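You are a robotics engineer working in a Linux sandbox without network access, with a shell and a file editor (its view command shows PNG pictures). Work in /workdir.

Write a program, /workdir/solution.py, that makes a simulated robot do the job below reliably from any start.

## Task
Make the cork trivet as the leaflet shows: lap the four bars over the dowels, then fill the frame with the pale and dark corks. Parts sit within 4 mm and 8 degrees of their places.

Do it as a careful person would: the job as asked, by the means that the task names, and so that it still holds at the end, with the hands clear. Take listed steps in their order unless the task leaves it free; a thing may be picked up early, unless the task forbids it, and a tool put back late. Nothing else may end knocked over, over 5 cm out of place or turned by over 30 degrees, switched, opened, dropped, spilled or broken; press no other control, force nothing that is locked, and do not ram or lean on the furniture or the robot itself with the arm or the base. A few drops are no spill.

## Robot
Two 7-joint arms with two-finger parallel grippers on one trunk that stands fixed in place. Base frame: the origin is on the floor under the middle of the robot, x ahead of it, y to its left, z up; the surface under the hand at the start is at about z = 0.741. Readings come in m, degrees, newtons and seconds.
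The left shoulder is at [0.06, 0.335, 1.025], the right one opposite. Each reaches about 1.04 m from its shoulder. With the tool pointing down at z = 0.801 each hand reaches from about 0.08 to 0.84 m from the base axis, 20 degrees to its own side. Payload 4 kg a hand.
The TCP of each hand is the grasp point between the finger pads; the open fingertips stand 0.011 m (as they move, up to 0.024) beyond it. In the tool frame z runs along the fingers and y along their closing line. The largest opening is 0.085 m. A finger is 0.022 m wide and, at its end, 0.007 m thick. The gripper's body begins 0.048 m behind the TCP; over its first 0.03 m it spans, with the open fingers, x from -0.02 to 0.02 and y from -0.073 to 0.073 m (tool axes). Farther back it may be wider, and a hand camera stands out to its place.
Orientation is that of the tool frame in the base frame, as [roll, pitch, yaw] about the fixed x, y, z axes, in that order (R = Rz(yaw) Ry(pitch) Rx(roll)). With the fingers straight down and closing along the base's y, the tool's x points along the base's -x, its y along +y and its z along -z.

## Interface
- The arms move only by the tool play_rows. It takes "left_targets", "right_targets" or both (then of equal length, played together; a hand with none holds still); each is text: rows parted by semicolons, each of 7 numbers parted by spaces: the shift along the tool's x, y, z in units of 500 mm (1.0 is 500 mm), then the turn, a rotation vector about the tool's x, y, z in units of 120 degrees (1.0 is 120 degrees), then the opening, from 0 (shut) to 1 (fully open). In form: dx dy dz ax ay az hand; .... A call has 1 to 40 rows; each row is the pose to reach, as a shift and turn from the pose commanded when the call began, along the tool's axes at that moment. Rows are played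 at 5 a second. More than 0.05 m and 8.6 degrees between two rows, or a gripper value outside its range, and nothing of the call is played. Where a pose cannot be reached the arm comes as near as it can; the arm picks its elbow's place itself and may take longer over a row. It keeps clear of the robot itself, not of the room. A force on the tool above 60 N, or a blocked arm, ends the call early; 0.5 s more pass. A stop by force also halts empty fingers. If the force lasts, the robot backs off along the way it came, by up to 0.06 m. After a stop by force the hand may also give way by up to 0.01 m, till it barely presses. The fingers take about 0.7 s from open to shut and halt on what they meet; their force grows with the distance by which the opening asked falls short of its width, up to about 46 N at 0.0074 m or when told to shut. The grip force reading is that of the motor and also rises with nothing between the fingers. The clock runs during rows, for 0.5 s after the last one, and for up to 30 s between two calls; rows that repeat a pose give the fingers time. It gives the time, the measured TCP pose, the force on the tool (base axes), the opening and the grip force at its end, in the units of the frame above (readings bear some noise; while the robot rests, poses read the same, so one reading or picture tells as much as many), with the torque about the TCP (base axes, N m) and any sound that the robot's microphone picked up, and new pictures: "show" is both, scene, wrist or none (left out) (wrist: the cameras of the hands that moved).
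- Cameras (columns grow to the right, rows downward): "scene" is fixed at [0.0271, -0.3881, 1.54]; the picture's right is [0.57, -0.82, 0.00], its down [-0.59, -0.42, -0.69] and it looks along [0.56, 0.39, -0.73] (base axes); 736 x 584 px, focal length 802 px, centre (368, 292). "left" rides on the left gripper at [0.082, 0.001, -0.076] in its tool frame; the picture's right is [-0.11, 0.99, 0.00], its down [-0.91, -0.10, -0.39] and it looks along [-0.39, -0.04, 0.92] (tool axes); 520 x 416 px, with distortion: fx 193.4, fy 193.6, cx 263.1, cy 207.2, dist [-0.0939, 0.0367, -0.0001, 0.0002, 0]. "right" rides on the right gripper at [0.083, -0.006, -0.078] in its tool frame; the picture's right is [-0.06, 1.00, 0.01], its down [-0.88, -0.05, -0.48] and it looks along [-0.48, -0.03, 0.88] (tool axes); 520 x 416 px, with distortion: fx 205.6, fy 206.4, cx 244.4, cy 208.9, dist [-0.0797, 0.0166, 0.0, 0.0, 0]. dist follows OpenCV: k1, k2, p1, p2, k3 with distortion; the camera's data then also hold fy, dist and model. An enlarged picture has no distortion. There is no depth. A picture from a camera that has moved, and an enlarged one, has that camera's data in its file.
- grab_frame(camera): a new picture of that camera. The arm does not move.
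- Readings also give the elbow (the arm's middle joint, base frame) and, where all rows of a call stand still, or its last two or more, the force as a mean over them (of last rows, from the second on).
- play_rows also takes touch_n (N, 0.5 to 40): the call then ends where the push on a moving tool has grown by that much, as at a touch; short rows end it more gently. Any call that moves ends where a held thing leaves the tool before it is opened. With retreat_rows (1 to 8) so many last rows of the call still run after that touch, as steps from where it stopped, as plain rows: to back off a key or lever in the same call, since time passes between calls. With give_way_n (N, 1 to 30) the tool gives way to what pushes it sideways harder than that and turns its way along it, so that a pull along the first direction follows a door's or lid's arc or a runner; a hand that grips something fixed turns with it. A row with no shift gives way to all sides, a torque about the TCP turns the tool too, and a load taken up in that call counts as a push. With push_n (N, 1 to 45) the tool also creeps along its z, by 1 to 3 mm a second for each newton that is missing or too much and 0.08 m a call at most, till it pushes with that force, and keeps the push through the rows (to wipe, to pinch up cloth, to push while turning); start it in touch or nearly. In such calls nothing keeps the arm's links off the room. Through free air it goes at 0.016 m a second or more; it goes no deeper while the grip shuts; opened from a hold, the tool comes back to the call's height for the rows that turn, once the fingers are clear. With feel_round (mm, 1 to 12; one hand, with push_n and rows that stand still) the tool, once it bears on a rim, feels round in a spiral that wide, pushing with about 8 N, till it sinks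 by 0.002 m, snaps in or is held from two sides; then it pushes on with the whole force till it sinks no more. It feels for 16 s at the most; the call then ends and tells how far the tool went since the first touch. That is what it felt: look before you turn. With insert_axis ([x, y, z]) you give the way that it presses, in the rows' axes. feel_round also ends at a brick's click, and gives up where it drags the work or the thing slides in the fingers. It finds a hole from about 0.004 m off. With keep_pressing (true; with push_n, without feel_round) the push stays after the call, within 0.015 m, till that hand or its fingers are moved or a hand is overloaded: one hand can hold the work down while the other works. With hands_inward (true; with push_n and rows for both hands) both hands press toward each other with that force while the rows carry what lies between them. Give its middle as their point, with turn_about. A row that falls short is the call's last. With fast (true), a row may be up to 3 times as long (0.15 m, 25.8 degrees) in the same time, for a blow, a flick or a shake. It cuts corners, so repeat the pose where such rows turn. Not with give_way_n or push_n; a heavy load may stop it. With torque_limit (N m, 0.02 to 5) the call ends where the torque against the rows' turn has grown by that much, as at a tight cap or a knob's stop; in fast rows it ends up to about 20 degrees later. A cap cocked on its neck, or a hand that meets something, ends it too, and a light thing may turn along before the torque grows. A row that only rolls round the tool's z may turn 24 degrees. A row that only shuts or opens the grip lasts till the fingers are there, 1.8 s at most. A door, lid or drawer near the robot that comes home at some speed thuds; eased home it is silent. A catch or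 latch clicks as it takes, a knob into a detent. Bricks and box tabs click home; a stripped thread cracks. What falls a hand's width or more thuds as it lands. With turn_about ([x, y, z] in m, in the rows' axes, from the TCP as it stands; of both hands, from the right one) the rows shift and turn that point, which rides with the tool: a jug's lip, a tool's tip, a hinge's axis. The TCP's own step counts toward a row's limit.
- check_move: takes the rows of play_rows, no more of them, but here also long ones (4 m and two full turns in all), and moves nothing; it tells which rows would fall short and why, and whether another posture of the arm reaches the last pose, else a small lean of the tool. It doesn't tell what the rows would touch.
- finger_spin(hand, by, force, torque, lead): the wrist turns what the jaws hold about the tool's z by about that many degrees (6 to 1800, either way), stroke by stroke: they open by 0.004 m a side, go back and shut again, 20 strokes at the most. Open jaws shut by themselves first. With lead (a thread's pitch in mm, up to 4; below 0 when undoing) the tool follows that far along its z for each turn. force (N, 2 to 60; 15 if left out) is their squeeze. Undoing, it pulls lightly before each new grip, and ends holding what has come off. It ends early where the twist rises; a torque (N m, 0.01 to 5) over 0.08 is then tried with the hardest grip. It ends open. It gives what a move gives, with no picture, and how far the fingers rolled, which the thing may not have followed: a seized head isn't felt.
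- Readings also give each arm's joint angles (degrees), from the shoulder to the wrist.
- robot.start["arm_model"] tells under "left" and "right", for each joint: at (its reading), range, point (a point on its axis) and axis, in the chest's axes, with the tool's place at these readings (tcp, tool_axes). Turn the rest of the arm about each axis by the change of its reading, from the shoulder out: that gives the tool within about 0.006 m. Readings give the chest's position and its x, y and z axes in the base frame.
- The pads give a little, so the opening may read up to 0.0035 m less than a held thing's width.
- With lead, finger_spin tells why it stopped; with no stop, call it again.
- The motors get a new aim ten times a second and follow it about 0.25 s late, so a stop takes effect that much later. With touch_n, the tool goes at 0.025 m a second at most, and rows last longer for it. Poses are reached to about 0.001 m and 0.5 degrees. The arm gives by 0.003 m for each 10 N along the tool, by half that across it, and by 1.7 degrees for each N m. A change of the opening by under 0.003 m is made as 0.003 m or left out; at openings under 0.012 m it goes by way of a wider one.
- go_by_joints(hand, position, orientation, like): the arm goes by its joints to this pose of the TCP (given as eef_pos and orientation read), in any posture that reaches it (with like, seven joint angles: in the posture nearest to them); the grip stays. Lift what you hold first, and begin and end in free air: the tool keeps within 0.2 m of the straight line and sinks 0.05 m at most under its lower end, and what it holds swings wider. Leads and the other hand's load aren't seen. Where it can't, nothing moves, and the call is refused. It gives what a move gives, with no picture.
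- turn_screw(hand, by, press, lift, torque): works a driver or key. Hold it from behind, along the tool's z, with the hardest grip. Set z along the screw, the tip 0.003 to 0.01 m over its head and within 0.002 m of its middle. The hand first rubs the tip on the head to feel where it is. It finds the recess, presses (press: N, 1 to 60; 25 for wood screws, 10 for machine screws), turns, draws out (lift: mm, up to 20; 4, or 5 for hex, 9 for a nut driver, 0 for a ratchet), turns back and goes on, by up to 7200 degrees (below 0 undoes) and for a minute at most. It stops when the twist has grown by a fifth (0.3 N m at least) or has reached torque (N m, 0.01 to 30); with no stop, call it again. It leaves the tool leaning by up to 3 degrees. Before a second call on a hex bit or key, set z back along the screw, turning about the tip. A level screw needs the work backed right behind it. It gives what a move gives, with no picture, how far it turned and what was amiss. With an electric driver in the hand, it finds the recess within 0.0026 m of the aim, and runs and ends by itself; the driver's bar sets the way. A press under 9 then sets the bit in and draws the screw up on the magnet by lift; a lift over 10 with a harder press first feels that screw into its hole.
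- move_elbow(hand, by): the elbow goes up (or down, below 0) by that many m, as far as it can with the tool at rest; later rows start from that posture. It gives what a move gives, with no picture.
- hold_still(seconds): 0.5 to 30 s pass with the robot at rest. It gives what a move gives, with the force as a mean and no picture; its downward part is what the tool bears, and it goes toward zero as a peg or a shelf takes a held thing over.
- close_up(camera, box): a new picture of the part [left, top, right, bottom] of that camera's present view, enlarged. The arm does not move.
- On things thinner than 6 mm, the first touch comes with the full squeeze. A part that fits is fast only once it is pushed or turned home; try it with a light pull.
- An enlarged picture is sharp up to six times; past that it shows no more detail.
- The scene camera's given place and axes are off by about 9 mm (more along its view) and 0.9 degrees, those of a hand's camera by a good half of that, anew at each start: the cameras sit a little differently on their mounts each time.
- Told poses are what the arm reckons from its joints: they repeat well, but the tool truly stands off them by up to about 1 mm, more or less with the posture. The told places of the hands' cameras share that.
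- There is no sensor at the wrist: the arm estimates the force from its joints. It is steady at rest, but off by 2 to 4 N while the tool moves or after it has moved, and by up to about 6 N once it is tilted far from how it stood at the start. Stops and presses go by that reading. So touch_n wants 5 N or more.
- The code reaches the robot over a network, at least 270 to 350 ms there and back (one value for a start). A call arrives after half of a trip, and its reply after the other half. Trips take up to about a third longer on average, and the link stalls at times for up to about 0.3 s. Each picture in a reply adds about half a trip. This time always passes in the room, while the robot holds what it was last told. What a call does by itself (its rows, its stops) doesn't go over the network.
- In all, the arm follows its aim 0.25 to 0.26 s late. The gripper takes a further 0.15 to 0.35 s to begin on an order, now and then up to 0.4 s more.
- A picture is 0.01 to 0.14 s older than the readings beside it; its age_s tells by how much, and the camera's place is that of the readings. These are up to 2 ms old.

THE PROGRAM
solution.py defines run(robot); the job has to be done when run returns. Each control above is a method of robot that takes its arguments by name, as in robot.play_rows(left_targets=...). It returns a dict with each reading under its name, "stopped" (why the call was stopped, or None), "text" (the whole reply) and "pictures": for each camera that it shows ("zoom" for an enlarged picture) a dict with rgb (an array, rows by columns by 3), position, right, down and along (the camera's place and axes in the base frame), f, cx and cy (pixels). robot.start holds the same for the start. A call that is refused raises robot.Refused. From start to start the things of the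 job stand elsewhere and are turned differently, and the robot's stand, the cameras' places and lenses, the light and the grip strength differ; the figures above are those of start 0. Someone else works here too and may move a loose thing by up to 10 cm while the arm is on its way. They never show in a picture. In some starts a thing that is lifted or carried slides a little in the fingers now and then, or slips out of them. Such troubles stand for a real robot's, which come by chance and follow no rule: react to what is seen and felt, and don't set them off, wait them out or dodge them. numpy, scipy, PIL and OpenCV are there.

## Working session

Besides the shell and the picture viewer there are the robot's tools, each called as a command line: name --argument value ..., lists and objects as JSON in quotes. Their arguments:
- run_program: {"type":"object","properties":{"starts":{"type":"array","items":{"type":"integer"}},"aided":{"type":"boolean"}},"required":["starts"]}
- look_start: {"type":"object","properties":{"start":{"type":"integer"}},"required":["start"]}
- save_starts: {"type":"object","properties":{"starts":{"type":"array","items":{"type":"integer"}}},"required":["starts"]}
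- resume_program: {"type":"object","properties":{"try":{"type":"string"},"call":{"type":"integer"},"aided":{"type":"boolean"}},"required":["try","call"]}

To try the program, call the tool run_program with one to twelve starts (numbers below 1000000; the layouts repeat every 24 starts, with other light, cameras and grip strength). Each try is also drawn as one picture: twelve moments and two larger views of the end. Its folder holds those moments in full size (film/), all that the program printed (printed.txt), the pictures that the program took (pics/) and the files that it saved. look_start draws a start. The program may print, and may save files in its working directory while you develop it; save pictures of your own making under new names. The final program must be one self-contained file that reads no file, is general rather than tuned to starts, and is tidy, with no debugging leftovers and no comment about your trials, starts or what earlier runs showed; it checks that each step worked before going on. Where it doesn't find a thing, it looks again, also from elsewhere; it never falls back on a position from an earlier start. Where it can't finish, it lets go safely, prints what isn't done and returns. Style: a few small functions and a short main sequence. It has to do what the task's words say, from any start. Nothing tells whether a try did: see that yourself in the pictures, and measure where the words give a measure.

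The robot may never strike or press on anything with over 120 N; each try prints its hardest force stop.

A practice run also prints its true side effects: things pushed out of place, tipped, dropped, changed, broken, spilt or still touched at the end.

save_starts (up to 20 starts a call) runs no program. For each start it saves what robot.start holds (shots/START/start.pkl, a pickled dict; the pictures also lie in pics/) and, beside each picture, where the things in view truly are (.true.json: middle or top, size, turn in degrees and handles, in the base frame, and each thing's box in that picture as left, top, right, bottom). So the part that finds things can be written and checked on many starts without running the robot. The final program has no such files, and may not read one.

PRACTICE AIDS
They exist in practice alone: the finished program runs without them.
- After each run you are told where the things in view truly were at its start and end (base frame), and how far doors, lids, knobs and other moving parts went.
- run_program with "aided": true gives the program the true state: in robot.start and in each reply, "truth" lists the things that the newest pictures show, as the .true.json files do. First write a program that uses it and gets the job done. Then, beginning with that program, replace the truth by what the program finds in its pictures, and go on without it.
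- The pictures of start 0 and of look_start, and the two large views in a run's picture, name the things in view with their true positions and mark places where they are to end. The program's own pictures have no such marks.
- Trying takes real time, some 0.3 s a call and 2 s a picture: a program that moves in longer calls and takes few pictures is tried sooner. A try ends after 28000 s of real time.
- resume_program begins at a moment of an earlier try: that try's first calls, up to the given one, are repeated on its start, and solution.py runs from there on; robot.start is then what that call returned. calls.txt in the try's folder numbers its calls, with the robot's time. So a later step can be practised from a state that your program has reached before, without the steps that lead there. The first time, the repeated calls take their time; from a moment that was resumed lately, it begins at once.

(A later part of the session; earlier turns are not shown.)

```bash
cd /workdir && cat build.sh && wc -l src/*.py && cat src/a_shapes.py src/b_vision.py
```

```text
#!/bin/sh
cd /workdir; cat src/[a-y]_*.py > solution.py
[ "$1" = final ] || cat dev.py >> solution.py
python -c "import solution" 
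  200 src/a_shapes.py
  226 src/b_vision.py
  125 src/c_hand.py
   94 src/d_plan.py
  206 src/e_kit.py
  204 src/f_job.py
 1055 total
"""Makes the cork trivet: two teal bars, two red bars, four pale corks and four dark corks.

The base and every part are measured by fitting models of them to the hand cameras' pictures.
"""
import functools
import itertools
import operator
from collections import namedtuple

import cv2
import numpy as np
from scipy.spatial.transform import Rotation

MM = 0.001
DEG = np.pi / 180
UP = np.array([0.0, 0.0, 1.0])

# The kit's measures at its middle size. Its true size is measured at each start.
SIDE, PLATE = 133.0 * MM, 5.0 * MM
BAR, LAP = 16.0 * MM, 16.4 * MM
RIB, RIB_TOP, RIB_END = 2.8 * MM, 9.2 * MM, 50.3 * MM
DOWEL, DOWEL_TOP = 5.8 * MM, 16.5 * MM
CORK, CORK_LENGTH = 22.2 * MM, 46.3 * MM
BARS, CORKS = ("teal", "red"), ("pale", "dark")

Part = namedtuple("Part", "kind pose support", defaults=[0])
first = operator.itemgetter(0)


class Trouble(Exception):
    """A step did not work."""


# ---------------------------------------------------------------- poses and shapes

def frame(shift=(0, 0, 0), turn=(0, 0, 0)):
    """A 4 x 4 pose from a shift and a rotation vector."""
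    pose = np.eye(4)
    pose[:3, :3] = cv2.Rodrigues(np.array(turn, float))[0]
    pose[:3, 3] = shift
    return pose


def spin(axis, angle):
    return frame(turn=np.eye(3)["xyz".index(axis)] * angle)


def raised(pose, height):
    return frame(UP * height) @ pose


def apply(pose, points):
    return np.asarray(points) @ pose[:3, :3].T + pose[:3, 3]


def inverse(pose):
    return np.linalg.inv(pose)


def place_of(pose):
    return pose[:3, 3]


def turn_of(pose):
    return Rotation.from_matrix(pose[:3, :3]).as_rotvec()


def yaw_of(pose):
    return np.arctan2(pose[1, 0], pose[0, 0])


def length(vectors):
    return np.linalg.norm(vectors, axis=-1)


def apart(first, second):
    return length(place_of(first) - place_of(second))


def grid(*values):
    return np.stack(np.meshgrid(*values, indexing="ij"), -1)


class Shape:
    """A union of convex solids. Each is the overlap of seven slabs (axis, middle, half thickness).
    Creases are points on sharp edges (place, direction along, direction across)."""

    def __init__(self, slabs=(), creases=(), rods=()):
        self.slabs = np.reshape(slabs, (-1, 7, 5))
        self.creases = np.reshape(creases, (-1, 3, 3))
        self.rods = list(rods)

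    def __add__(self, other):
        return Shape([*self.slabs, *other.slabs], np.r_[self.creases, other.creases], self.rods + other.rods)

    def at(self, pose):
        slabs, creases = self.slabs.copy(), self.creases @ pose[:3, :3].T
        slabs[..., :3] = slabs[..., :3] @ pose[:3, :3].T
        slabs[..., 3] += slabs[..., :3] @ place_of(pose)
        creases[:, 0] += place_of(pose)
        return Shape(slabs, creases, [(pose @ own, *sizes) for own, *sizes in self.rods])

    def _across(self, points):
        return np.tensordot(points, self.slabs[..., :3], (-1, -1)) - self.slabs[..., 3]

    def depth(self, points, eye, margin):
        """How far along its way to the eye each point leaves the shape (0: it never meets it)."""
        start = self._across(points)
        way = self._across(eye) - start + 1e-12
        half = np.sign(way) * (self.slabs[..., 4] + margin)
        enter, leave = ((-half - start) / way).max(-1), ((half - start) / way).min(-1)
        return (leave * ((enter < leave) & (enter < 1))).max(-1, initial=0)

    def holds(self, points, margin=0):
        return (np.abs(self._across(points)) <= self.slabs[..., 4] + margin).all(-1).any(-1)

    def welded(self):
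        """The shape without the creases at which its solids join."""
        points, step = self.creases[:, 0], self.creases[:, 2] * MM / 2
        return Shape(self.slabs, self.creases[~self.holds(points + step) & ~self.holds(points - step)], self.rods)

    def edges(self, eye):
        """The edge points that an eye sees, and their directions."""
        found = [self.creases[:, :2]]
        for pose, radius, half in self.rods:
            _, y, z = apply(inverse(pose), eye)
            steps = np.linspace(-0.85, 0.85, int(half / (1.7 * MM))) * half
            for side in (-1, 1):
                angle = np.arctan2(z, y) + side * np.arccos(min(1, radius / np.hypot(y, z)))
                points = apply(pose, grid(steps, radius * np.cos(angle), radius * np.sin(angle)).reshape(-1, 3))
                found.append(np.stack([points, np.tile(pose[:3, 0], (len(points), 1))], 1))
        points, directions = np.concatenate(found).transpose(1, 0, 2)
        seen = self.depth(points, eye, -0.03 * MM) == 0
        return points[seen], directions[seen]


def box(low, high):
    middle, half, creases = np.add(low, high) / 2, np.abs(np.subtract(high, low)) / 2, []
    for axis in range(3):
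        along, u, v = np.roll(np.eye(3), -axis, 0)
        count = int(np.clip(half[axis] / (1.6 * MM), 1, 18))
        for a, b, step in itertools.product((u, -u), (v, -v), (np.arange(count) + 0.5) * 2 / count - 1):
            creases.append((middle + (step * along + a + b) * half, along, a - b))
    return Shape(np.c_[np.eye(3), middle, half][[0, 1, 2, 2, 2, 2, 2]], creases)


def rod(thickness, full_length, rim_points):
    """A cylinder along x with slightly rounded rims."""
    radius, half, rounding = thickness / 2, full_length / 2, 0.35 * MM
    sides = [(0, np.cos(a), np.sin(a), 0, 0.97 * radius - rounding) for a in np.arange(6) * 30 * DEG]
    creases = []
    for end, angle in itertools.product((-1, 1), np.linspace(0, 2 * np.pi, rim_points, endpoint=False)):
        along, out, onward = spin("x", angle)[:3, :3].T
        creases.append((end * (half - rounding) * along + (radius - rounding) * out, onward, along - end * out))
    return Shape([(1, 0, 0, 0, half - 1.4 * rounding)] + sides, creases, [(np.eye(4), radius, half)])


def union(shapes):
    return sum(shapes, Shape())


def kit_shapes(size):
    """The base (origin on its plate) and the parts (along x, origin in their middle)."""
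    def block(low, high):
        return box(np.multiply(low, size), np.multiply(high, size))

    s, w, t, hole = SIDE / 2, BAR / 2, RIB / 2, (SIDE - BAR) / 2
    dowel = rod(DOWEL * size, DOWEL_TOP * size, 0).at(spin("y", 90 * DEG))
    quarter = (block((t, (s - BAR - t) / 2, 0), (RIB_END, (s - BAR + 3 * t) / 2, RIB_TOP))
               + dowel.at(frame(np.multiply((hole, hole, DOWEL_TOP / 2), size))))
    base = (block((-s, -s, -PLATE), (s, s, 0)) + union(quarter.at(spin("z", k * 90 * DEG)) for k in range(4))
            + block((-RIB_END, -t, 0), (RIB_END, t, RIB_TOP)) + block((-t, -RIB_END, 0), (t, RIB_END, RIB_TOP)))
    teal = (block((LAP - s, -w, -w), (s - LAP, w, w))
            + block((-s, -w, -w), (LAP - s, w, 0)) + block((s - LAP, -w, -w), (s, w, 0))).welded()
    cork = rod(CORK * size, CORK_LENGTH * size, 28)
    return {"base": base.welded(), "teal": teal, "red": teal.at(spin("x", np.pi)), "pale": cork, "dark": cork}


def kit_slots(size):
    """The parts' places on the base, in the leaflet's order. A bar's y points inward."""
    room, slots = (SIDE / 2 - BAR - RIB / 2), []
    for kind, turns in (("teal", (90, -90)), ("red", (180, 0))):
        slots += [(kind, turn, (0, (BAR - SIDE) / 2, BAR / 2)) for turn in turns]
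    for kind, turns in (("pale", (-90, 90)), ("dark", (0, 180))):
        slots += [(kind, turn, ((room + RIB) / 2, y, CORK / 2))
                  for turn in turns for y in (room * 3 / 4 + RIB * 3 / 4, room / 4 + RIB / 4)]
    return [Part(kind, spin("z", turn * DEG) @ frame(np.multiply(place, size))) for kind, turn, place in slots]


def finger_reach(opening):
    """How far the fingertips stand beyond the TCP; they swing on 57.5 mm links."""
    return np.sqrt(0.0575 ** 2 - (opening / 2 - 0.0055) ** 2) - 0.033


def gripper_shape(opening):
    tip, y = finger_reach(opening), opening / 2
    finger = (box((-0.011, y, tip - 0.04), (0.011, y + 0.0075, tip))
              + box((-0.011, y, tip - 0.04), (0.011, y + 0.016, tip - 0.017))
              + box((-0.018, y, -0.05), (0.018, y + 0.03, tip - 0.036)))
    return finger + finger.at(spin("z", np.pi)) + box((-0.02, -y - 0.032, -0.14), (0.02, y + 0.032, -0.048))


# ---------------------------------------------------------------- measuring in pictures

class View:
    """An enlarged (so undistorted) picture with its camera's pose and the gripper that it shows."""

    def __init__(self, picture, mount_error, gripper):
        self.told = camera_pose(picture)
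        self.pose = self.told @ mount_error
        self.eye = place_of(self.pose)
        self.f = picture["f"]
        self.centre = np.array([picture["cx"], picture["cy"]]) - 0.5
        self.image = cv2.GaussianBlur(picture["rgb"].astype(np.float32), (0, 0), 0.7)
        self.gripper = gripper

    def project(self, points, pose=None):
        pose = self.pose if pose is None else pose
        local = (points - place_of(pose)) @ pose[:3, :3]
        return local[..., :2] / np.maximum(local[..., 2:], 0.01) * self.f + self.centre

    def frames(self, points):
        pixels = self.project(points)
        return ((pixels > 4) & (pixels < np.array(self.image.shape[1::-1]) - 5)).all(-1)

    def shows(self, points, others=Shape()):
        return self.frames(points) & ((self.gripper + others).depth(points, self.eye, 0.4 * MM) == 0)

    def colours(self, points):
        return sample(self.image, self.project(points))

    def from_above(self, middle, span, step):
        """The level plane through middle as a map, with the place of each of its pixels."""
        places, blur = level_map(middle, span, step), step * self.f / length(self.eye - middle) / 2.5
        return sample(cv2.GaussianBlur(self.image, (0, 0), blur), self.project(places)), places


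def camera_pose(picture):
    pose = frame(picture["position"])
    axes = np.array([picture["right"], picture["down"], picture["along"]]).T
    pose[:3, :3] = Rotation.from_matrix(axes).as_matrix()
    return pose


def level_map(middle, span, step):
    steps = [np.arange(-int(s / step), int(s / step) + 1) * step for s in np.broadcast_to(span, 2)]
    return grid(*steps, 0.0)[:, :, 0] + middle


def sample(image, pixels):
    return cv2.remap(image, pixels.astype(np.float32), None, cv2.INTER_LINEAR, borderMode=cv2.BORDER_REPLICATE)


class Edges:
    """A shape's visible edge points, each paired with an edge in the picture within about reach."""

    def __init__(self, view, shape, pose, reach, others=Shape()):
        points, directions = shape.edges(apply(inverse(pose), view.eye))
        seen = view.shows(apply(pose, points), others)
        used = seen if seen.any() else [0]
        self.view, self.points = view, points[used]
        self.pixel = length(view.eye - place_of(pose)) / view.f
        pixels = view.project(apply(pose, self.points))
        along = view.project(apply(pose, self.points + MM * directions[used])) - pixels
        along /= length(along)[:, None] + 1e-9
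        self.normals = along[:, ::-1] * (1, -1)
        self.width = max(1.2, reach / self.pixel)
        steps = np.arange(-int(5 * self.width) - 3, int(5 * self.width) + 4) / 2
        line = pixels[:, None] + steps[:, None] * self.normals[:, None]
        profile = np.mean([sample(view.image, line + k * along[:, None]) for k in (-2, -1, 0, 1, 2)], 0)
        slope, steps = length(profile[:, 2:] - profile[:, :-2]), steps[2:-2]
        before, here, after = slope[:, :-2], slope[:, 1:-1], slope[:, 2:]
        strength = here ** 2 / (here ** 2 + 6.0 ** 2) * ((here >= before) & (here > after) & seen.any())
        best = np.argmax(strength * here ** 0.3 * np.exp(-0.5 * (steps / self.width) ** 2), 1)
        before, here, after, self.strength = (a[np.arange(len(best)), best] for a in (before, here, after, strength))
        offset = steps[best] + np.clip((after - before) / (4 * (2 * here - before - after) + 1e-6), -0.25, 0.25)
        self.found = pixels + offset[:, None] * self.normals

    def misses(self, pose, camera=None):
        return ((self.view.project(apply(pose, self.points), camera) - self.found) * self.normals).sum(1)

    def hits(self, pose, camera=None):
        return self.strength * np.exp(-0.5 * (self.misses(pose, camera) / max(0.9, 0.45 * MM / self.pixel)) ** 2)

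    def lighter_inside(self, pose):
        outward = self.found - self.view.project(place_of(pose))
        step = 1.5 * self.normals * np.sign((outward * self.normals).sum(1, keepdims=True))
        inside, outside = sample(self.view.image, np.array([self.found - step, self.found + step])).sum(-1)
        return inside > outside


def share(hits):
    return hits.sum() / max(len(hits), 25)


def solve(misses, weights, x, doubt, tolerance):
    """Robust least squares for x, which is expected within doubt of zero."""
    for _ in range(4):
        miss = misses(x)
        slopes = np.array([misses(x + 1e-5 * e) - miss for e in np.eye(len(x))]).T * (doubt / 1e-5)
        weighted = slopes.T * (weights / (1 + (miss / tolerance) ** 2) ** 2 / (1 + tolerance) ** 2)
        x = x - doubt * np.linalg.solve(weighted @ slopes + np.eye(len(x)), weighted @ miss + x / doubt)
    return x


def fit(views, shape, guess, doubt, others=Shape()):
    """Moves the shape onto the pictures' edges. doubt: how far (mm, degrees) it may be off along
    and about its own axes. Gives the share of its edges that were found, and its pose."""
    def pose(x):
        return guess @ frame(x[:3], x[3:])

    x, doubt = np.zeros(6), np.maximum(doubt, 1e-3) * np.repeat([MM, DEG], 3)
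    for reach in (2.5, 1.5, 1, 0.6, 0.6):
        edges = [Edges(view, shape, pose(x), reach * MM, others) for view in views]
        x = solve(lambda x: np.concatenate([e.misses(pose(x)) for e in edges]),
                  np.concatenate([e.strength for e in edges]), x, doubt, edges[0].width)
    return np.mean([share(e.hits(pose(x))) for e in edges]), pose(x)


def best_fit(views, shape, guesses, doubt, others=Shape()):
    """The best fit from several guesses; the first guess is the likeliest and wins a near tie."""
    fits = [fit(views, shape, guess, doubt, others) for guess in guesses]
    return max(fits, key=lambda result: result[0] + 0.03 * (result is fits[0]))


def edge_field(top):
    """A map's edges by direction (of the doubled angle), each about as strong as any other."""
    gx, gy = (cv2.Sobel(top, -1, a, 1 - a) / 8 for a in (0, 1))
    power = (gx ** 2 + gy ** 2).sum(-1) + 5.0 ** 2
    field = np.dstack([(gx ** 2 - gy ** 2).sum(-1) / power, 2 * (gx * gy).sum(-1) / power])
    return cv2.GaussianBlur(field, (0, 0), 0.8)


def peaks(scores, places, count, distance):
    """The best (score, layer, place) of a stack of score maps, no two within that distance."""
    top, layers, found = np.max(scores, 0), np.argmax(scores, 0), []
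    for _ in range(count):
        at = np.unravel_index(top.argmax(), top.shape)
        found.append((top[at], layers[at], places[at]))
        top[length(places - places[at]) < distance] = -9
    return found


def template(view, shape, pose, step, half):
    """The edge field that the shape would make in a map of the level plane through its middle."""
    points, directions = shape.edges(apply(inverse(pose), view.eye))
    eye = view.eye - place_of(pose)
    rays = [apply(pose, p) - view.eye for p in (points, points + MM * directions)]
    flat, ahead = ((eye - ray * eye[2] / ray[:, 2:])[:, :2] for ray in rays)
    angle, field = 2 * np.arctan2(*(ahead - flat).T[::-1]), np.zeros((2 * half + 1, 2 * half + 1, 2), np.float32)
    cells = np.round(flat / step).astype(int).clip(-half, half) + half
    np.add.at(field, tuple(cells.T), -np.c_[np.cos(angle), np.sin(angle)] / len(angle))
    return field


def search(views, shape, middles, turns, span, step, count=3):
    """Slides the shape, in each of the turns, over the level planes through the middles; gives the best poses."""
    half, layers, scores = int(1.25 * length(shape.creases[:, 0]).max() / step), [], []
    for middle in middles:
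        maps = [view.from_above(middle, np.add(span, half * step), step) for view in views]
        fields = [edge_field(top) * view.frames(places)[..., None] for view, (top, places) in zip(views, maps)]
        for turn in turns:
            layers.append(frame(middle) @ turn)
            scores.append(sum(cv2.matchTemplate(field, template(view, shape, layers[-1], step, half), cv2.TM_CCORR)
                              for view, field in zip(views, fields)))
    shifts = maps[0][1][half:-half, half:-half] - middle
    return [frame(shift) @ layers[layer] for _, layer, shift in peaks(scores, shifts, count, half * step / 5)]


def turns_about(pose, yaws, pitches=(0,)):
    return [spin("z", yaw_of(pose) + yaw * DEG) @ spin("y", pitch * DEG) for yaw in yaws for pitch in pitches]


def calibrate(views, poses):
    """From views of the bare base and its seeming pose in each: the error of the camera's mount,
    the base's pose, the kit's size, and the share of edges found in the worst view."""
    shape, guess = kit_shapes(1.0)["base"], poses[0]
    doubt = np.r_[[8 * MM] * 3, [1 * DEG] * 3, [30 * MM] * 3, 5 * DEG, 0.08]

    def unpack(x):
        return frame(x[:3], x[3:6]), guess @ frame(x[6:9], UP * x[9]), np.diag([1 + x[10]] * 3 + [1])

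    def misses(x):
        mount, base, scale = unpack(x)
        return np.concatenate([e.misses(base @ scale, e.view.told @ mount) for e in edges])

    x = np.zeros(11)
    for tolerance in (200, 20, 4, 2, 1.5, 1.5):
        edges = [Edges(view, shape, pose, 0.7 * MM) for view, pose in zip(views, poses)]
        x = solve(misses, np.concatenate([e.strength for e in edges]), x, doubt, tolerance)
        mount, base, scale = unpack(x)
        if tolerance < 10:
            poses = [view.pose @ inverse(view.told @ mount) @ base @ scale for view in views]
    return mount, base, scale[0, 0], min(share(e.hits(base @ scale, e.view.told @ mount)) for e in edges)


# Each kind's colour against the board's, as ranges of log(green), log(red / green), log(green / blue).
TINTS = {"teal": ((-0.8, -1.7, -0.7), (0.4, -0.55, 0.1)),
         "red": ((-1.9, 0.47, -0.9), (-0.3, 1.8, 0.6)),
         "pale": ((0.13, -0.42, -0.22), (0.75, 0.05, 0.3)),
         "dark": ((-1.3, 0.06, -0.2), (-0.14, 0.45, 0.55))}


def likeness(colours, board, kind):
    """How much (0 to 1) each colour is that of this kind."""
    red, green, blue = np.moveaxis(np.log((colours + 8) / (board + 8)), -1, 0)
    tint, (low, high) = np.stack([green, red - green, green - blue], -1), TINTS[kind]
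    inside = np.minimum(tint - low, high - tint) / (0.25, 0.1, 0.15) + 0.5
    return np.clip(inside, 0, 1).min(-1).astype(np.float32)


def patches(likeness_at, outline, middle, span):
    """The poses of the patches of a colour that have about this outline (length, width)."""
    def beyond(points, pose):
        return (np.abs(apply(inverse(pose), points)[..., :2]) - np.divide(outline, 2)).max(-1)

    step, layers, scores = 2 * MM, [], []
    places = level_map(middle, span, step)
    maps = {height: likeness_at(places + UP * height) for height in np.arange(-7, 36, 7) * MM}
    for yaw in np.arange(0, 180, 4) * DEG:
        rim = beyond(level_map(0, outline[0] / 2 + 10 * MM, step), spin("z", yaw))
        core, ring = rim < 0, (rim > 2 * MM) & (rim < 7 * MM)
        for height, like in maps.items():
            scores.append(cv2.filter2D(like, -1, core / core.sum() - ring / ring.sum()))
            layers.append(frame(UP * height, UP * yaw))
    return [frame(place) @ layers[layer] for score, layer, place in peaks(scores, places, 10, 18 * MM) if score > 0.25]
```

```bash
cd /workdir && cat src/c_hand.py src/d_plan.py
```

```text
# ---------------------------------------------------------------- the arms

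OPEN = 85 * MM
DOWN = spin("y", np.pi)
TCP_TO_WRIST, SHOULDER_TO_WRIST = 0.3095, 0.722


class Hand:
    def __init__(self, robot, name):
        self.robot, self.name, self.reading = robot, name, robot.start
        self.side = 1 if name == "left" else -1
        self.shoulder = np.array([0.06, self.side * 0.335, 1.025])
        self.lens = robot.start["pictures"][name]
        self.camera = inverse(self.pose) @ camera_pose(self.lens)
        self.mount_error = np.eye(4)
        self.opening = OPEN
        self.rest = frame((0.4, self.side * 0.38, 1.03), UP * self.side * 40 * DEG) @ DOWN

    @property
    def pose(self):
        turn = Rotation.from_euler("xyz", self.reading[self.name + "_orientation"], degrees=True)
        return frame(self.reading[self.name + "_eef_pos"], turn.as_rotvec())

    @property
    def width(self):
        return self.reading[self.name + "_width"]

    @property
    def loaded(self):
        return self.width > self.opening + 2 * MM

    def attitude(self, pose):
        """The tool's lean about x and y, and its twist, counted the way in which the wrist can turn."""
        lean = np.cross(pose[:3, 2], UP)
        lean *= np.arccos(np.clip(-pose[2, 2], -1, 1)) / (length(lean) + 1e-12)
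        twist = self.side * yaw_of(frame(turn=-lean) @ pose @ DOWN)
        return np.array([*lean[:2], (twist + np.pi / 2) % (2 * np.pi) - np.pi / 2])

    def pose_from(self, place, attitude):
        return frame(place, (*attitude[:2], 0)) @ spin("z", self.side * attitude[2]) @ DOWN

    def reaches(self, pose):
        wrist = place_of(pose) - TCP_TO_WRIST * pose[:3, 2]
        return length(wrist - self.shoulder) < SHOULDER_TO_WRIST

    def vantage(self, target, distance, twist=0, tilt=0, sway=0):
        """A pose in reach from which the camera looks at the target, past the fingers."""
        outward = (target - self.shoulder) * (1, 1, 0)
        outward /= length(outward)

        def pose(lean):
            turn = (np.cross(outward, UP) * lean + outward * self.side * sway) * DEG
            return (self.pose_from(target, (*turn[:2], twist * DEG))
                    @ frame((0.03, 0, -distance) - place_of(self.camera)))

        least = next((lean for lean in range(55) if self.reaches(pose(lean))), 55)
        return pose(min(least + tilt, 55))

    def call(self, control, **arguments):
        try:
            return getattr(self.robot, control)(**arguments)
        except self.robot.Refused as refusal:
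            raise Trouble(f"the robot refused: {refusal}") from refusal

    def play(self, poses, **options):
        back, rows = inverse(self.pose), []
        for pose in poses:
            row = [*place_of(back @ pose) / 0.5, *turn_of(back @ pose) / (120 * DEG), self.opening / OPEN]
            rows.append(" ".join(f"{value:.6f}" for value in row))
        self.reading = self.call("play_rows", **{self.name + "_targets": "; ".join(rows)}, **options)
        return self.reading["stopped"]

    def way_to(self, goal, step):
        start, end = (np.r_[place_of(pose), self.attitude(pose)] for pose in (self.pose, goal))
        count = int(max(length((end - start)[:3]) / step, length((end - start)[3:]) / (7 * DEG))) + 1
        return [self.pose_from(at[:3], at[3:]) for at in np.linspace(start, end, count + 1)[1:]]

    def move(self, goal, step=0.04):
        for _ in range(2):
            way = self.way_to(goal, step)
            for rows in (way[row:row + 22] for row in range(0, len(way), 22)):
                stopped = self.play(rows + rows[-1:] * 2)
                if stopped:
                    raise Trouble(f"the {self.name} arm {stopped}")
            if apart(self.pose, goal) < 6 * MM:
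                return
        raise Trouble(f"the {self.name} arm fell short")

    def lower(self, goal, step=3 * MM):
        """Goes straight down to the goal, gently, till it touches something; gives how far it stayed above."""
        height = self.pose[2, 3] - goal[2, 3]
        way = self.way_to(raised(goal, height), 2 * step)[-12:]
        way += [raised(goal, h) for h in np.linspace(height, 0, min(int(abs(height) / step) + 2, 26))]
        self.play(way + [goal] * 2, touch_n=7)
        return self.pose[2, 3] - goal[2, 3]

    def grip(self, opening):
        self.opening = np.clip(opening, 0, OPEN)
        self.play([self.pose] * 5)

    def look(self, points):
        """A picture, enlarged to the part that shows these points."""
        lens, size = self.lens, np.array(self.lens["rgb"].shape[1::-1])
        local = apply(inverse(self.pose @ self.camera @ self.mount_error), points)
        rays = np.clip(local[:, :2] / np.maximum(local[:, 2:], 0.01), -1.6, 1.6)
        bend = np.polyval([*lens.get("dist", (0, 0))[1::-1], 1], length(rays) ** 2)
        pixels = rays * bend[:, None] * lens["f"] + (lens["cx"], lens["cy"])
        low, high = np.clip(pixels.min(0) - 8, 0, size - 90), np.clip(pixels.max(0) + 8, 90, size)
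        reply = self.call("close_up", camera=self.name, box=[int(value) for value in (*low, *high)])
        return View(reply["pictures"]["zoom"], self.mount_error, gripper_shape(self.width).at(self.pose))

    def look_round(self, area, half, vantages):
        """Pictures of a square area from several vantages, each as (distance, twist, tilt, sway)."""
        self.opening, views = OPEN, []
        for vantage in vantages:
            self.move(self.vantage(place_of(area), *vantage))
            views.append(self.look(around(area, (half, half, 0.01))))
        return views


def around(pose, half):
    """The corners of a box about a pose."""
    return apply(pose, grid(*[(-h, h) for h in np.broadcast_to(half, 3)]).reshape(-1, 3))


# ---------------------------------------------------------------- choosing a grip

Grip = namedtuple("Grip", "cost hold width")
Plan = namedtuple("Plan", "cost hand grip play start end")
# How much wider than the part the fingers open, how far the part may fall, and its greatest slant.
Leeway = namedtuple("Leeway", "play fall slant")
PICKS = (Leeway(12 * MM, 0.5 * MM, 21), Leeway(6 * MM, 0.5 * MM, 21))
RELEASE_PLAY = 5 * MM


def setting_down(kind, extra_fall=0):
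    return Leeway(RELEASE_PLAY, (20 * MM if kind in CORKS else 0.5 * MM) + extra_fall, 9)


def grip_on(kind, size, cost, depth, across=True, pitch=0, shift=0):
    """A grip depth mm deep, across the part or by its ends; hold is the part's pose in the tool's frame."""
    thickness = (BAR if kind in BARS else CORK) * size
    width = thickness if across else CORK_LENGTH * size
    tool = (spin("z", 0 if across else 90 * DEG) @ frame((shift * MM * size, 0, 0), (0, pitch * DEG, 0))
            @ raised(DOWN, finger_reach(width) + thickness / 2 - depth * MM * size))
    return Grip(cost, inverse(tool), width)


def grips(kind, size):
    if kind in BARS:
        return [grip_on(kind, size, cost + abs(shift) / 30, depth, True, pitch, shift)
                for depth, cost in ((12, 0), (9, 0.6), (6, 1.5))
                for pitch in range(-45, 46, 9) for shift in (0, -18, 18, -36, 36)]
    by_ends = [grip_on(kind, size, cost + abs(shift) / 2, depth, False, 0, shift)
               for depth, cost in ((10, 0), (7, 1.2), (4.5, 4)) for shift in (0, -5, 5)]
    return by_ends + [grip_on(kind, size, 6, 14, True, pitch) for pitch in (0, -30, 30)]


@functools.lru_cache(None)
def stances(kind, slant):
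    """The turns that make no difference to a part, apart from a slant: a bar's roll or a cork's tilt."""
    axis, rolls = ("x", [0]) if kind in BARS else ("y", range(-176, 180, 8))
    return [spin(axis, angle * DEG) @ spin("z", flip) @ spin("x", roll * DEG)
            for angle in {-slant, slant} for flip in (0, np.pi) for roll in rolls]


def strain(hand, tool):
    """How awkward a pose of the tool is; infinite where the arm can't work in it."""
    if tool[2, 2] > -np.cos(49 * DEG) or not (hand.reaches(tool) and hand.reaches(raised(tool, 0.05))):
        return np.inf
    attitude = hand.attitude(tool) / DEG
    if not -35 < attitude[2] < 205:
        return np.inf
    return (length(attitude[:2]) / 30) ** 2 + max(0, attitude[2] - 120, -2 * attitude[2] - 30) / 60


def clearance(hand, tool, openings, obstacles):
    """How much higher the tool would have to be for the fingers and the camera to clear the obstacles."""
    camera = around(frame(place_of(hand.camera)), 0.03)
    points = apply(tool, np.concatenate([camera] + [gripper_points(round(opening, 3)) for opening in openings]))
    return obstacles.depth(points, points + UP, 1.3 * MM).max()


@functools.lru_cache(None)
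def gripper_points(opening):
    points = gripper_shape(opening).welded().creases[:, 0]
    return np.r_[points[points[:, 2] > finger_reach(opening) - MM], points[::5]]


def approach(hand, part, grip, obstacles, leeway):
    """The best (cost, tool's pose) at which the hand has the part in this grip, at its pose or just above."""
    found, back = (np.inf, None), inverse(grip.hold)
    for slant in range(0, leeway.slant + 1, 3):
        least = 7 * slant / leeway.slant
        tools = [part.pose @ turn @ back for turn in stances(part.kind, slant) if least < found[0]]
        for cost, tool in sorted(((least + strain(hand, tool), tool) for tool in tools), key=first):
            if cost >= found[0]:
                break
            lift = clearance(hand, tool, (grip.width, grip.width + leeway.play), obstacles)
            if lift <= leeway.fall:
                found = min(found, (cost + lift / (4 * MM), raised(tool, lift)), key=first)
    return found


def plan_transfer(hands, choice, part, goal, obstacles):
    """The best hand (rather the first) and grip to bring the part to the goal; of infinite cost if there is none."""
    found = Plan(np.inf, *[None] * 5)
    for hand, grip in itertools.product(hands, sorted(choice, key=first)):
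        cost = grip.cost + 2 * hands.index(hand)
        if cost >= found.cost:
            continue
        at_end, end = approach(hand, Part(part.kind, goal), grip, obstacles, setting_down(part.kind))
        for tight, leeway in enumerate(PICKS):
            if cost + at_end + tight < found.cost:
                at_start, start = approach(hand, part, grip, obstacles, leeway)
                found = min(found, Plan(cost + at_end + tight + at_start, hand, grip, leeway.play, start, end), key=first)
    return found
```

```bash
cd /workdir && cat src/e_kit.py
```

```text
# ---------------------------------------------------------------- finding the base and the parts

BENCH_TOP = 0.75
BASE_LOOKOUTS = ((0.63, 0.0), (0.65, 0.12), (0.55, -0.1))
ORBIT = ((0.23, 0, 0, 0), (0.23, 0, 15, 20), (0.23, 50, 22, 0), (0.23, 95, 0, -20), (0.21, 95, 0, 15))


def sight_base(view, guess, span, yaws, step):
    """The pose that a base of middle size would have in this view."""
    shape = kit_shapes(1.0)["base"]
    middles = [view.eye + (place_of(guess) - view.eye) / zoom for zoom in np.arange(0.82, 1.2, step / 0.06)]
    guesses = search([view], shape, middles, turns_about(guess, yaws), span, step)
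    return best_fit([view], shape, guesses, (3, 3, 8, 0, 0, 2))[1]


def measure_base(hand):
    """Finds the base and looks at it from several sides, which also calibrates the hand's camera.
    Gives the base's pose and the kit's size."""
    for x, y in BASE_LOOKOUTS:
        area = frame((x, y, BENCH_TOP))
        hand.move(hand.vantage(place_of(area), 0.38, tilt=5))
        view = hand.look(around(area, (0.25, 0.33, 0)))
        base = sight_base(view, area, (0.2, 0.28), range(-45, 45, 3), 2 * MM)
        ray = place_of(base) - view.eye
        base[:3, 3] = view.eye + ray * (BENCH_TOP - view.eye[2]) / ray[2]
        views = [hand.look(around(base, (0.09, 0.09, 0.01)))] + hand.look_round(base, 0.09, ORBIT)
        poses = [sight_base(view, base, 0.04, (-3, -1.5, 0, 1.5, 3), 1.2 * MM) for view in views]
        mount_error, base, size, support = calibrate(views, poses)
        if support > 0.4:
            hand.mount_error = mount_error
            return base, size
    raise Trouble("I can't find the trivet's base")


def face_of(part):
    """By how many quarter turns a bar lies rolled over."""
    return round(np.arctan2(part.pose[2, 1], part.pose[2, 2]) / (90 * DEG)) if part.kind in BARS else 0


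def in_place(part, goal):
    """A cork that lies level so near its place can rest nowhere but in it."""
    near = apart(part.pose, goal) < (3.5 * MM if part.kind in BARS else 7 * MM)
    return near and abs(part.pose[:3, 0] @ goal[:3, 0]) > np.cos(7 * DEG) and face_of(part) == 0


def lengthwise(pose):
    return [pose @ frame((shift * MM, 0, 0)) for shift in (0, -6, 6)]


class Kit:
    """What is known of the trivet and its parts. Seated parts are kept by slot, in the base's frame."""

    def __init__(self, home, size):
        self.home, self.base, self.size = home, home, size
        self.shapes, self.slots = kit_shapes(size), kit_slots(size)
        self.seated, self.loose, self.board = {}, [], None
        board = box((-0.16, -0.32, -0.1), (0.16, 0.32, -PLATE * size))
        mat = box((-0.6, -0.8, -0.1), (0.6, 0.8, -PLATE * size - 7 * MM))
        leaflet = box((0.18, -0.3, -0.1), (0.3, 0.3, 0.3))
        self.room = (board + mat + leaflet).at(home)

    def vacant(self, kind=None):
        return [i for i, slot in enumerate(self.slots) if i not in self.seated and kind in (None, slot.kind)]

    def shape_of(self, parts):
        return union(self.shapes[part.kind].at(part.pose) for part in parts)

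    def trivet(self):
        """The base with its parts; the corks' edges are left out, as corks lie loosely."""
        bars, corks = (self.shape_of(p for p in self.seated.values() if p.kind in kinds) for kinds in (BARS, CORKS))
        return self.shapes["base"] + bars + Shape(corks.slabs)

    def things(self, without=None):
        return self.trivet().at(self.base) + self.shape_of(part for part in self.loose if part is not without)

    def outline(self, kind):
        return np.multiply((SIDE, BAR) if kind in BARS else (CORK_LENGTH, CORK), self.size)

    def axis_of(self, part):
        return apply(part.pose, np.outer(np.linspace(-0.42, 0.42, 13), (self.outline(part.kind)[0], 0, 0)))

    def covered(self, part):
        """Whether another thing lies on the part."""
        top = self.axis_of(part) + UP * self.outline(part.kind)[1] / 4
        others = self.shape_of(self.seated.values()).at(self.base) + self.shape_of(p for p in self.loose if p is not part)
        return others.depth(top, top + UP, 0).any()

    def locate(self, views, others=Shape()):
        """Measures where the trivet stands now, searching for it if it has moved."""
        shape, doubt = self.trivet(), (2.5, 2.5, 0, 0, 0, 1.5)
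        support, pose = fit(views, shape, self.base, doubt, others)
        if support < 0.6:
            turns = turns_about(self.base, range(-42, 43, 3))
            guesses = search(views, shape, [place_of(self.base)], turns, 0.12, 2 * MM)
            support, pose = best_fit(views, shape, [pose] + guesses, doubt, others)
        if support < 0.45:
            raise Trouble("the base is not where it was")
        self.base = pose

    @functools.lru_cache(8)
    def board_colour(self, view):
        points = apply(self.home, level_map(0, (0.1, 0.25), 0.01))
        bare = np.abs(apply(inverse(self.base), points)).max(-1) > 0.08
        colours = view.colours(points)[bare & view.shows(points)]
        wooden = colours[colours[:, 0] > colours[:, 2] * 1.15]
        if len(wooden) > 12:
            self.board = np.median(wooden, 0)
        if self.board is None:
            raise Trouble("I can't see the board")
        return self.board

    def likeness(self, views, kind, points):
        """How much (0 to 1) the views show this kind's colour at each point."""
        return np.mean([likeness(view.colours(points), self.board_colour(view), kind) * view.frames(points)
                        for view in views], 0)

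    def tinted(self, views, part):
        middle = apply(part.pose, level_map(0, self.outline(part.kind) * (0.3, 0.15), 2 * MM))
        return self.likeness(views, part.kind, middle).mean() > 0.3

    def plausible(self, views, part):
        """Whether the part has its kind's colour and lies where no other thing is."""
        taken = self.things().holds(self.axis_of(part), 0.3 * self.outline(part.kind)[1])
        return taken.mean() < 0.45 and self.tinted(views, part)

    def hollow(self, views, part):
        """An empty place on the base has nearly a pale cork's colour and outline, but is darker than its rim."""
        if part.kind != "pale" or np.abs(place_of(inverse(self.base) @ part.pose)).max() > SIDE / 2:
            return False
        edges = [Edges(view, self.shapes[part.kind], part.pose, 0.6 * MM, self.things()) for view in views]
        return np.mean([share(e.hits(part.pose) * e.lighter_inside(part.pose)) for e in edges]) < 0.42

    def pin(self, views, part):
        """The best fit near a guess, which is also tried with a bar on its other faces or a cork's end raised."""
        hops = [spin("x", face * 90 * DEG) for face in (1, 2, 3)]
        if part.kind in CORKS:
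            hops = [frame(np.multiply((end, 0, abs(end)), 3.5 * MM), (0, -end * 10 * DEG, 0)) for end in (-2, -1, 1, 2)]
        pose, doubt = part.pose, (2, 2, 2, 3 * (part.kind in BARS), 4, 4)
        for _ in range(2):
            guesses = lengthwise(pose) + [pose @ hop for hop in hops]
            support, pose = best_fit(views, self.shapes[part.kind], guesses, doubt, self.things())
        return Part(part.kind, pose, support)

    def enter(self, views, guess):
        """If the views show a part near this guess well, enters it as seated or as loose."""
        if not self.plausible(views, guess):
            return
        part = self.pin(views, guess)
        if part.support < 0.4 or not self.plausible(views, part) or self.hollow(views, part):
            return
        for index in self.vacant(part.kind):
            slot = self.slots[index]
            if in_place(part, self.base @ slot.pose):
                self.seated[index] = slot if part.kind in CORKS else Part(part.kind, inverse(self.base) @ part.pose)
                return
        if part.support > 0.5:
            self.loose.append(part)

    def find_by_colour(self, views, kind, area):
        middle = place_of(area) + UP * (self.outline(kind)[1] / 2 - PLATE * self.size)
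        yaws, pitches = ((-3, 0, 3), range(-21, 22, 7)) if kind in BARS else ((-9, 0, 9), range(-50, 51, 25))
        for patch in patches(functools.partial(self.likeness, views, kind), self.outline(kind), middle, 0.17):
            if self.plausible(views, Part(kind, patch)):
                middles, turns = place_of(patch) + np.outer((-7, 0, 7), UP * MM), turns_about(patch, yaws, pitches)
                self.enter(views, Part(kind, search(views, self.shapes[kind], middles, turns, 0.012, 1.5 * MM)[0]))

    def find_by_edges(self, views, kind):
        """For corks on the trivet, where the colours run together."""
        middles = place_of(self.base) + np.outer(range(13, 35, 7), UP * MM)
        turns = turns_about(self.base, range(0, 180, 10), (-20, 0, 20))
        for guess in search(views, self.shapes[kind], middles, turns, 0.07, 1.5 * MM, 15):
            self.enter(views, Part(kind, guess))


def look_over(hand, area, attempt):
    """Three views of an area; they differ from one attempt to the next."""
    twist = (0, 35, 70)[attempt % 3]
    return hand.look_round(area, 0.15, [(0.25, twist, tilt, sway) for tilt, sway in ((0, -20), (20, 0), (0, 20))])


def survey(kit, views, area):
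    """Finds the loose parts about the area's middle."""
    for kind in BARS + CORKS:
        if kit.vacant(kind):
            kit.find_by_colour(views, kind, area)


def review(kit, hand, attempt):
    """Looks at the trivet: where it stands, what has come to sit in it, and else what lies on it.
    Once it is full, every cork is checked again."""
    views, wanted = look_over(hand, kit.base, attempt), kit.vacant()[0]
    kind, kit.loose = kit.slots[wanted].kind, []
    kit.locate(views)
    for index in kit.vacant(kind):
        kit.enter(views, Part(kind, kit.base @ kit.slots[index].pose))
    if wanted in kit.vacant():
        survey(kit, views, kit.base)
        if kind in CORKS:
            kit.find_by_edges(views, kind)
    if not kit.vacant():
        for index, slot in enumerate(kit.slots):
            if slot.kind in CORKS:
                del kit.seated[index]
                kit.enter(views, Part(slot.kind, kit.base @ slot.pose))
```

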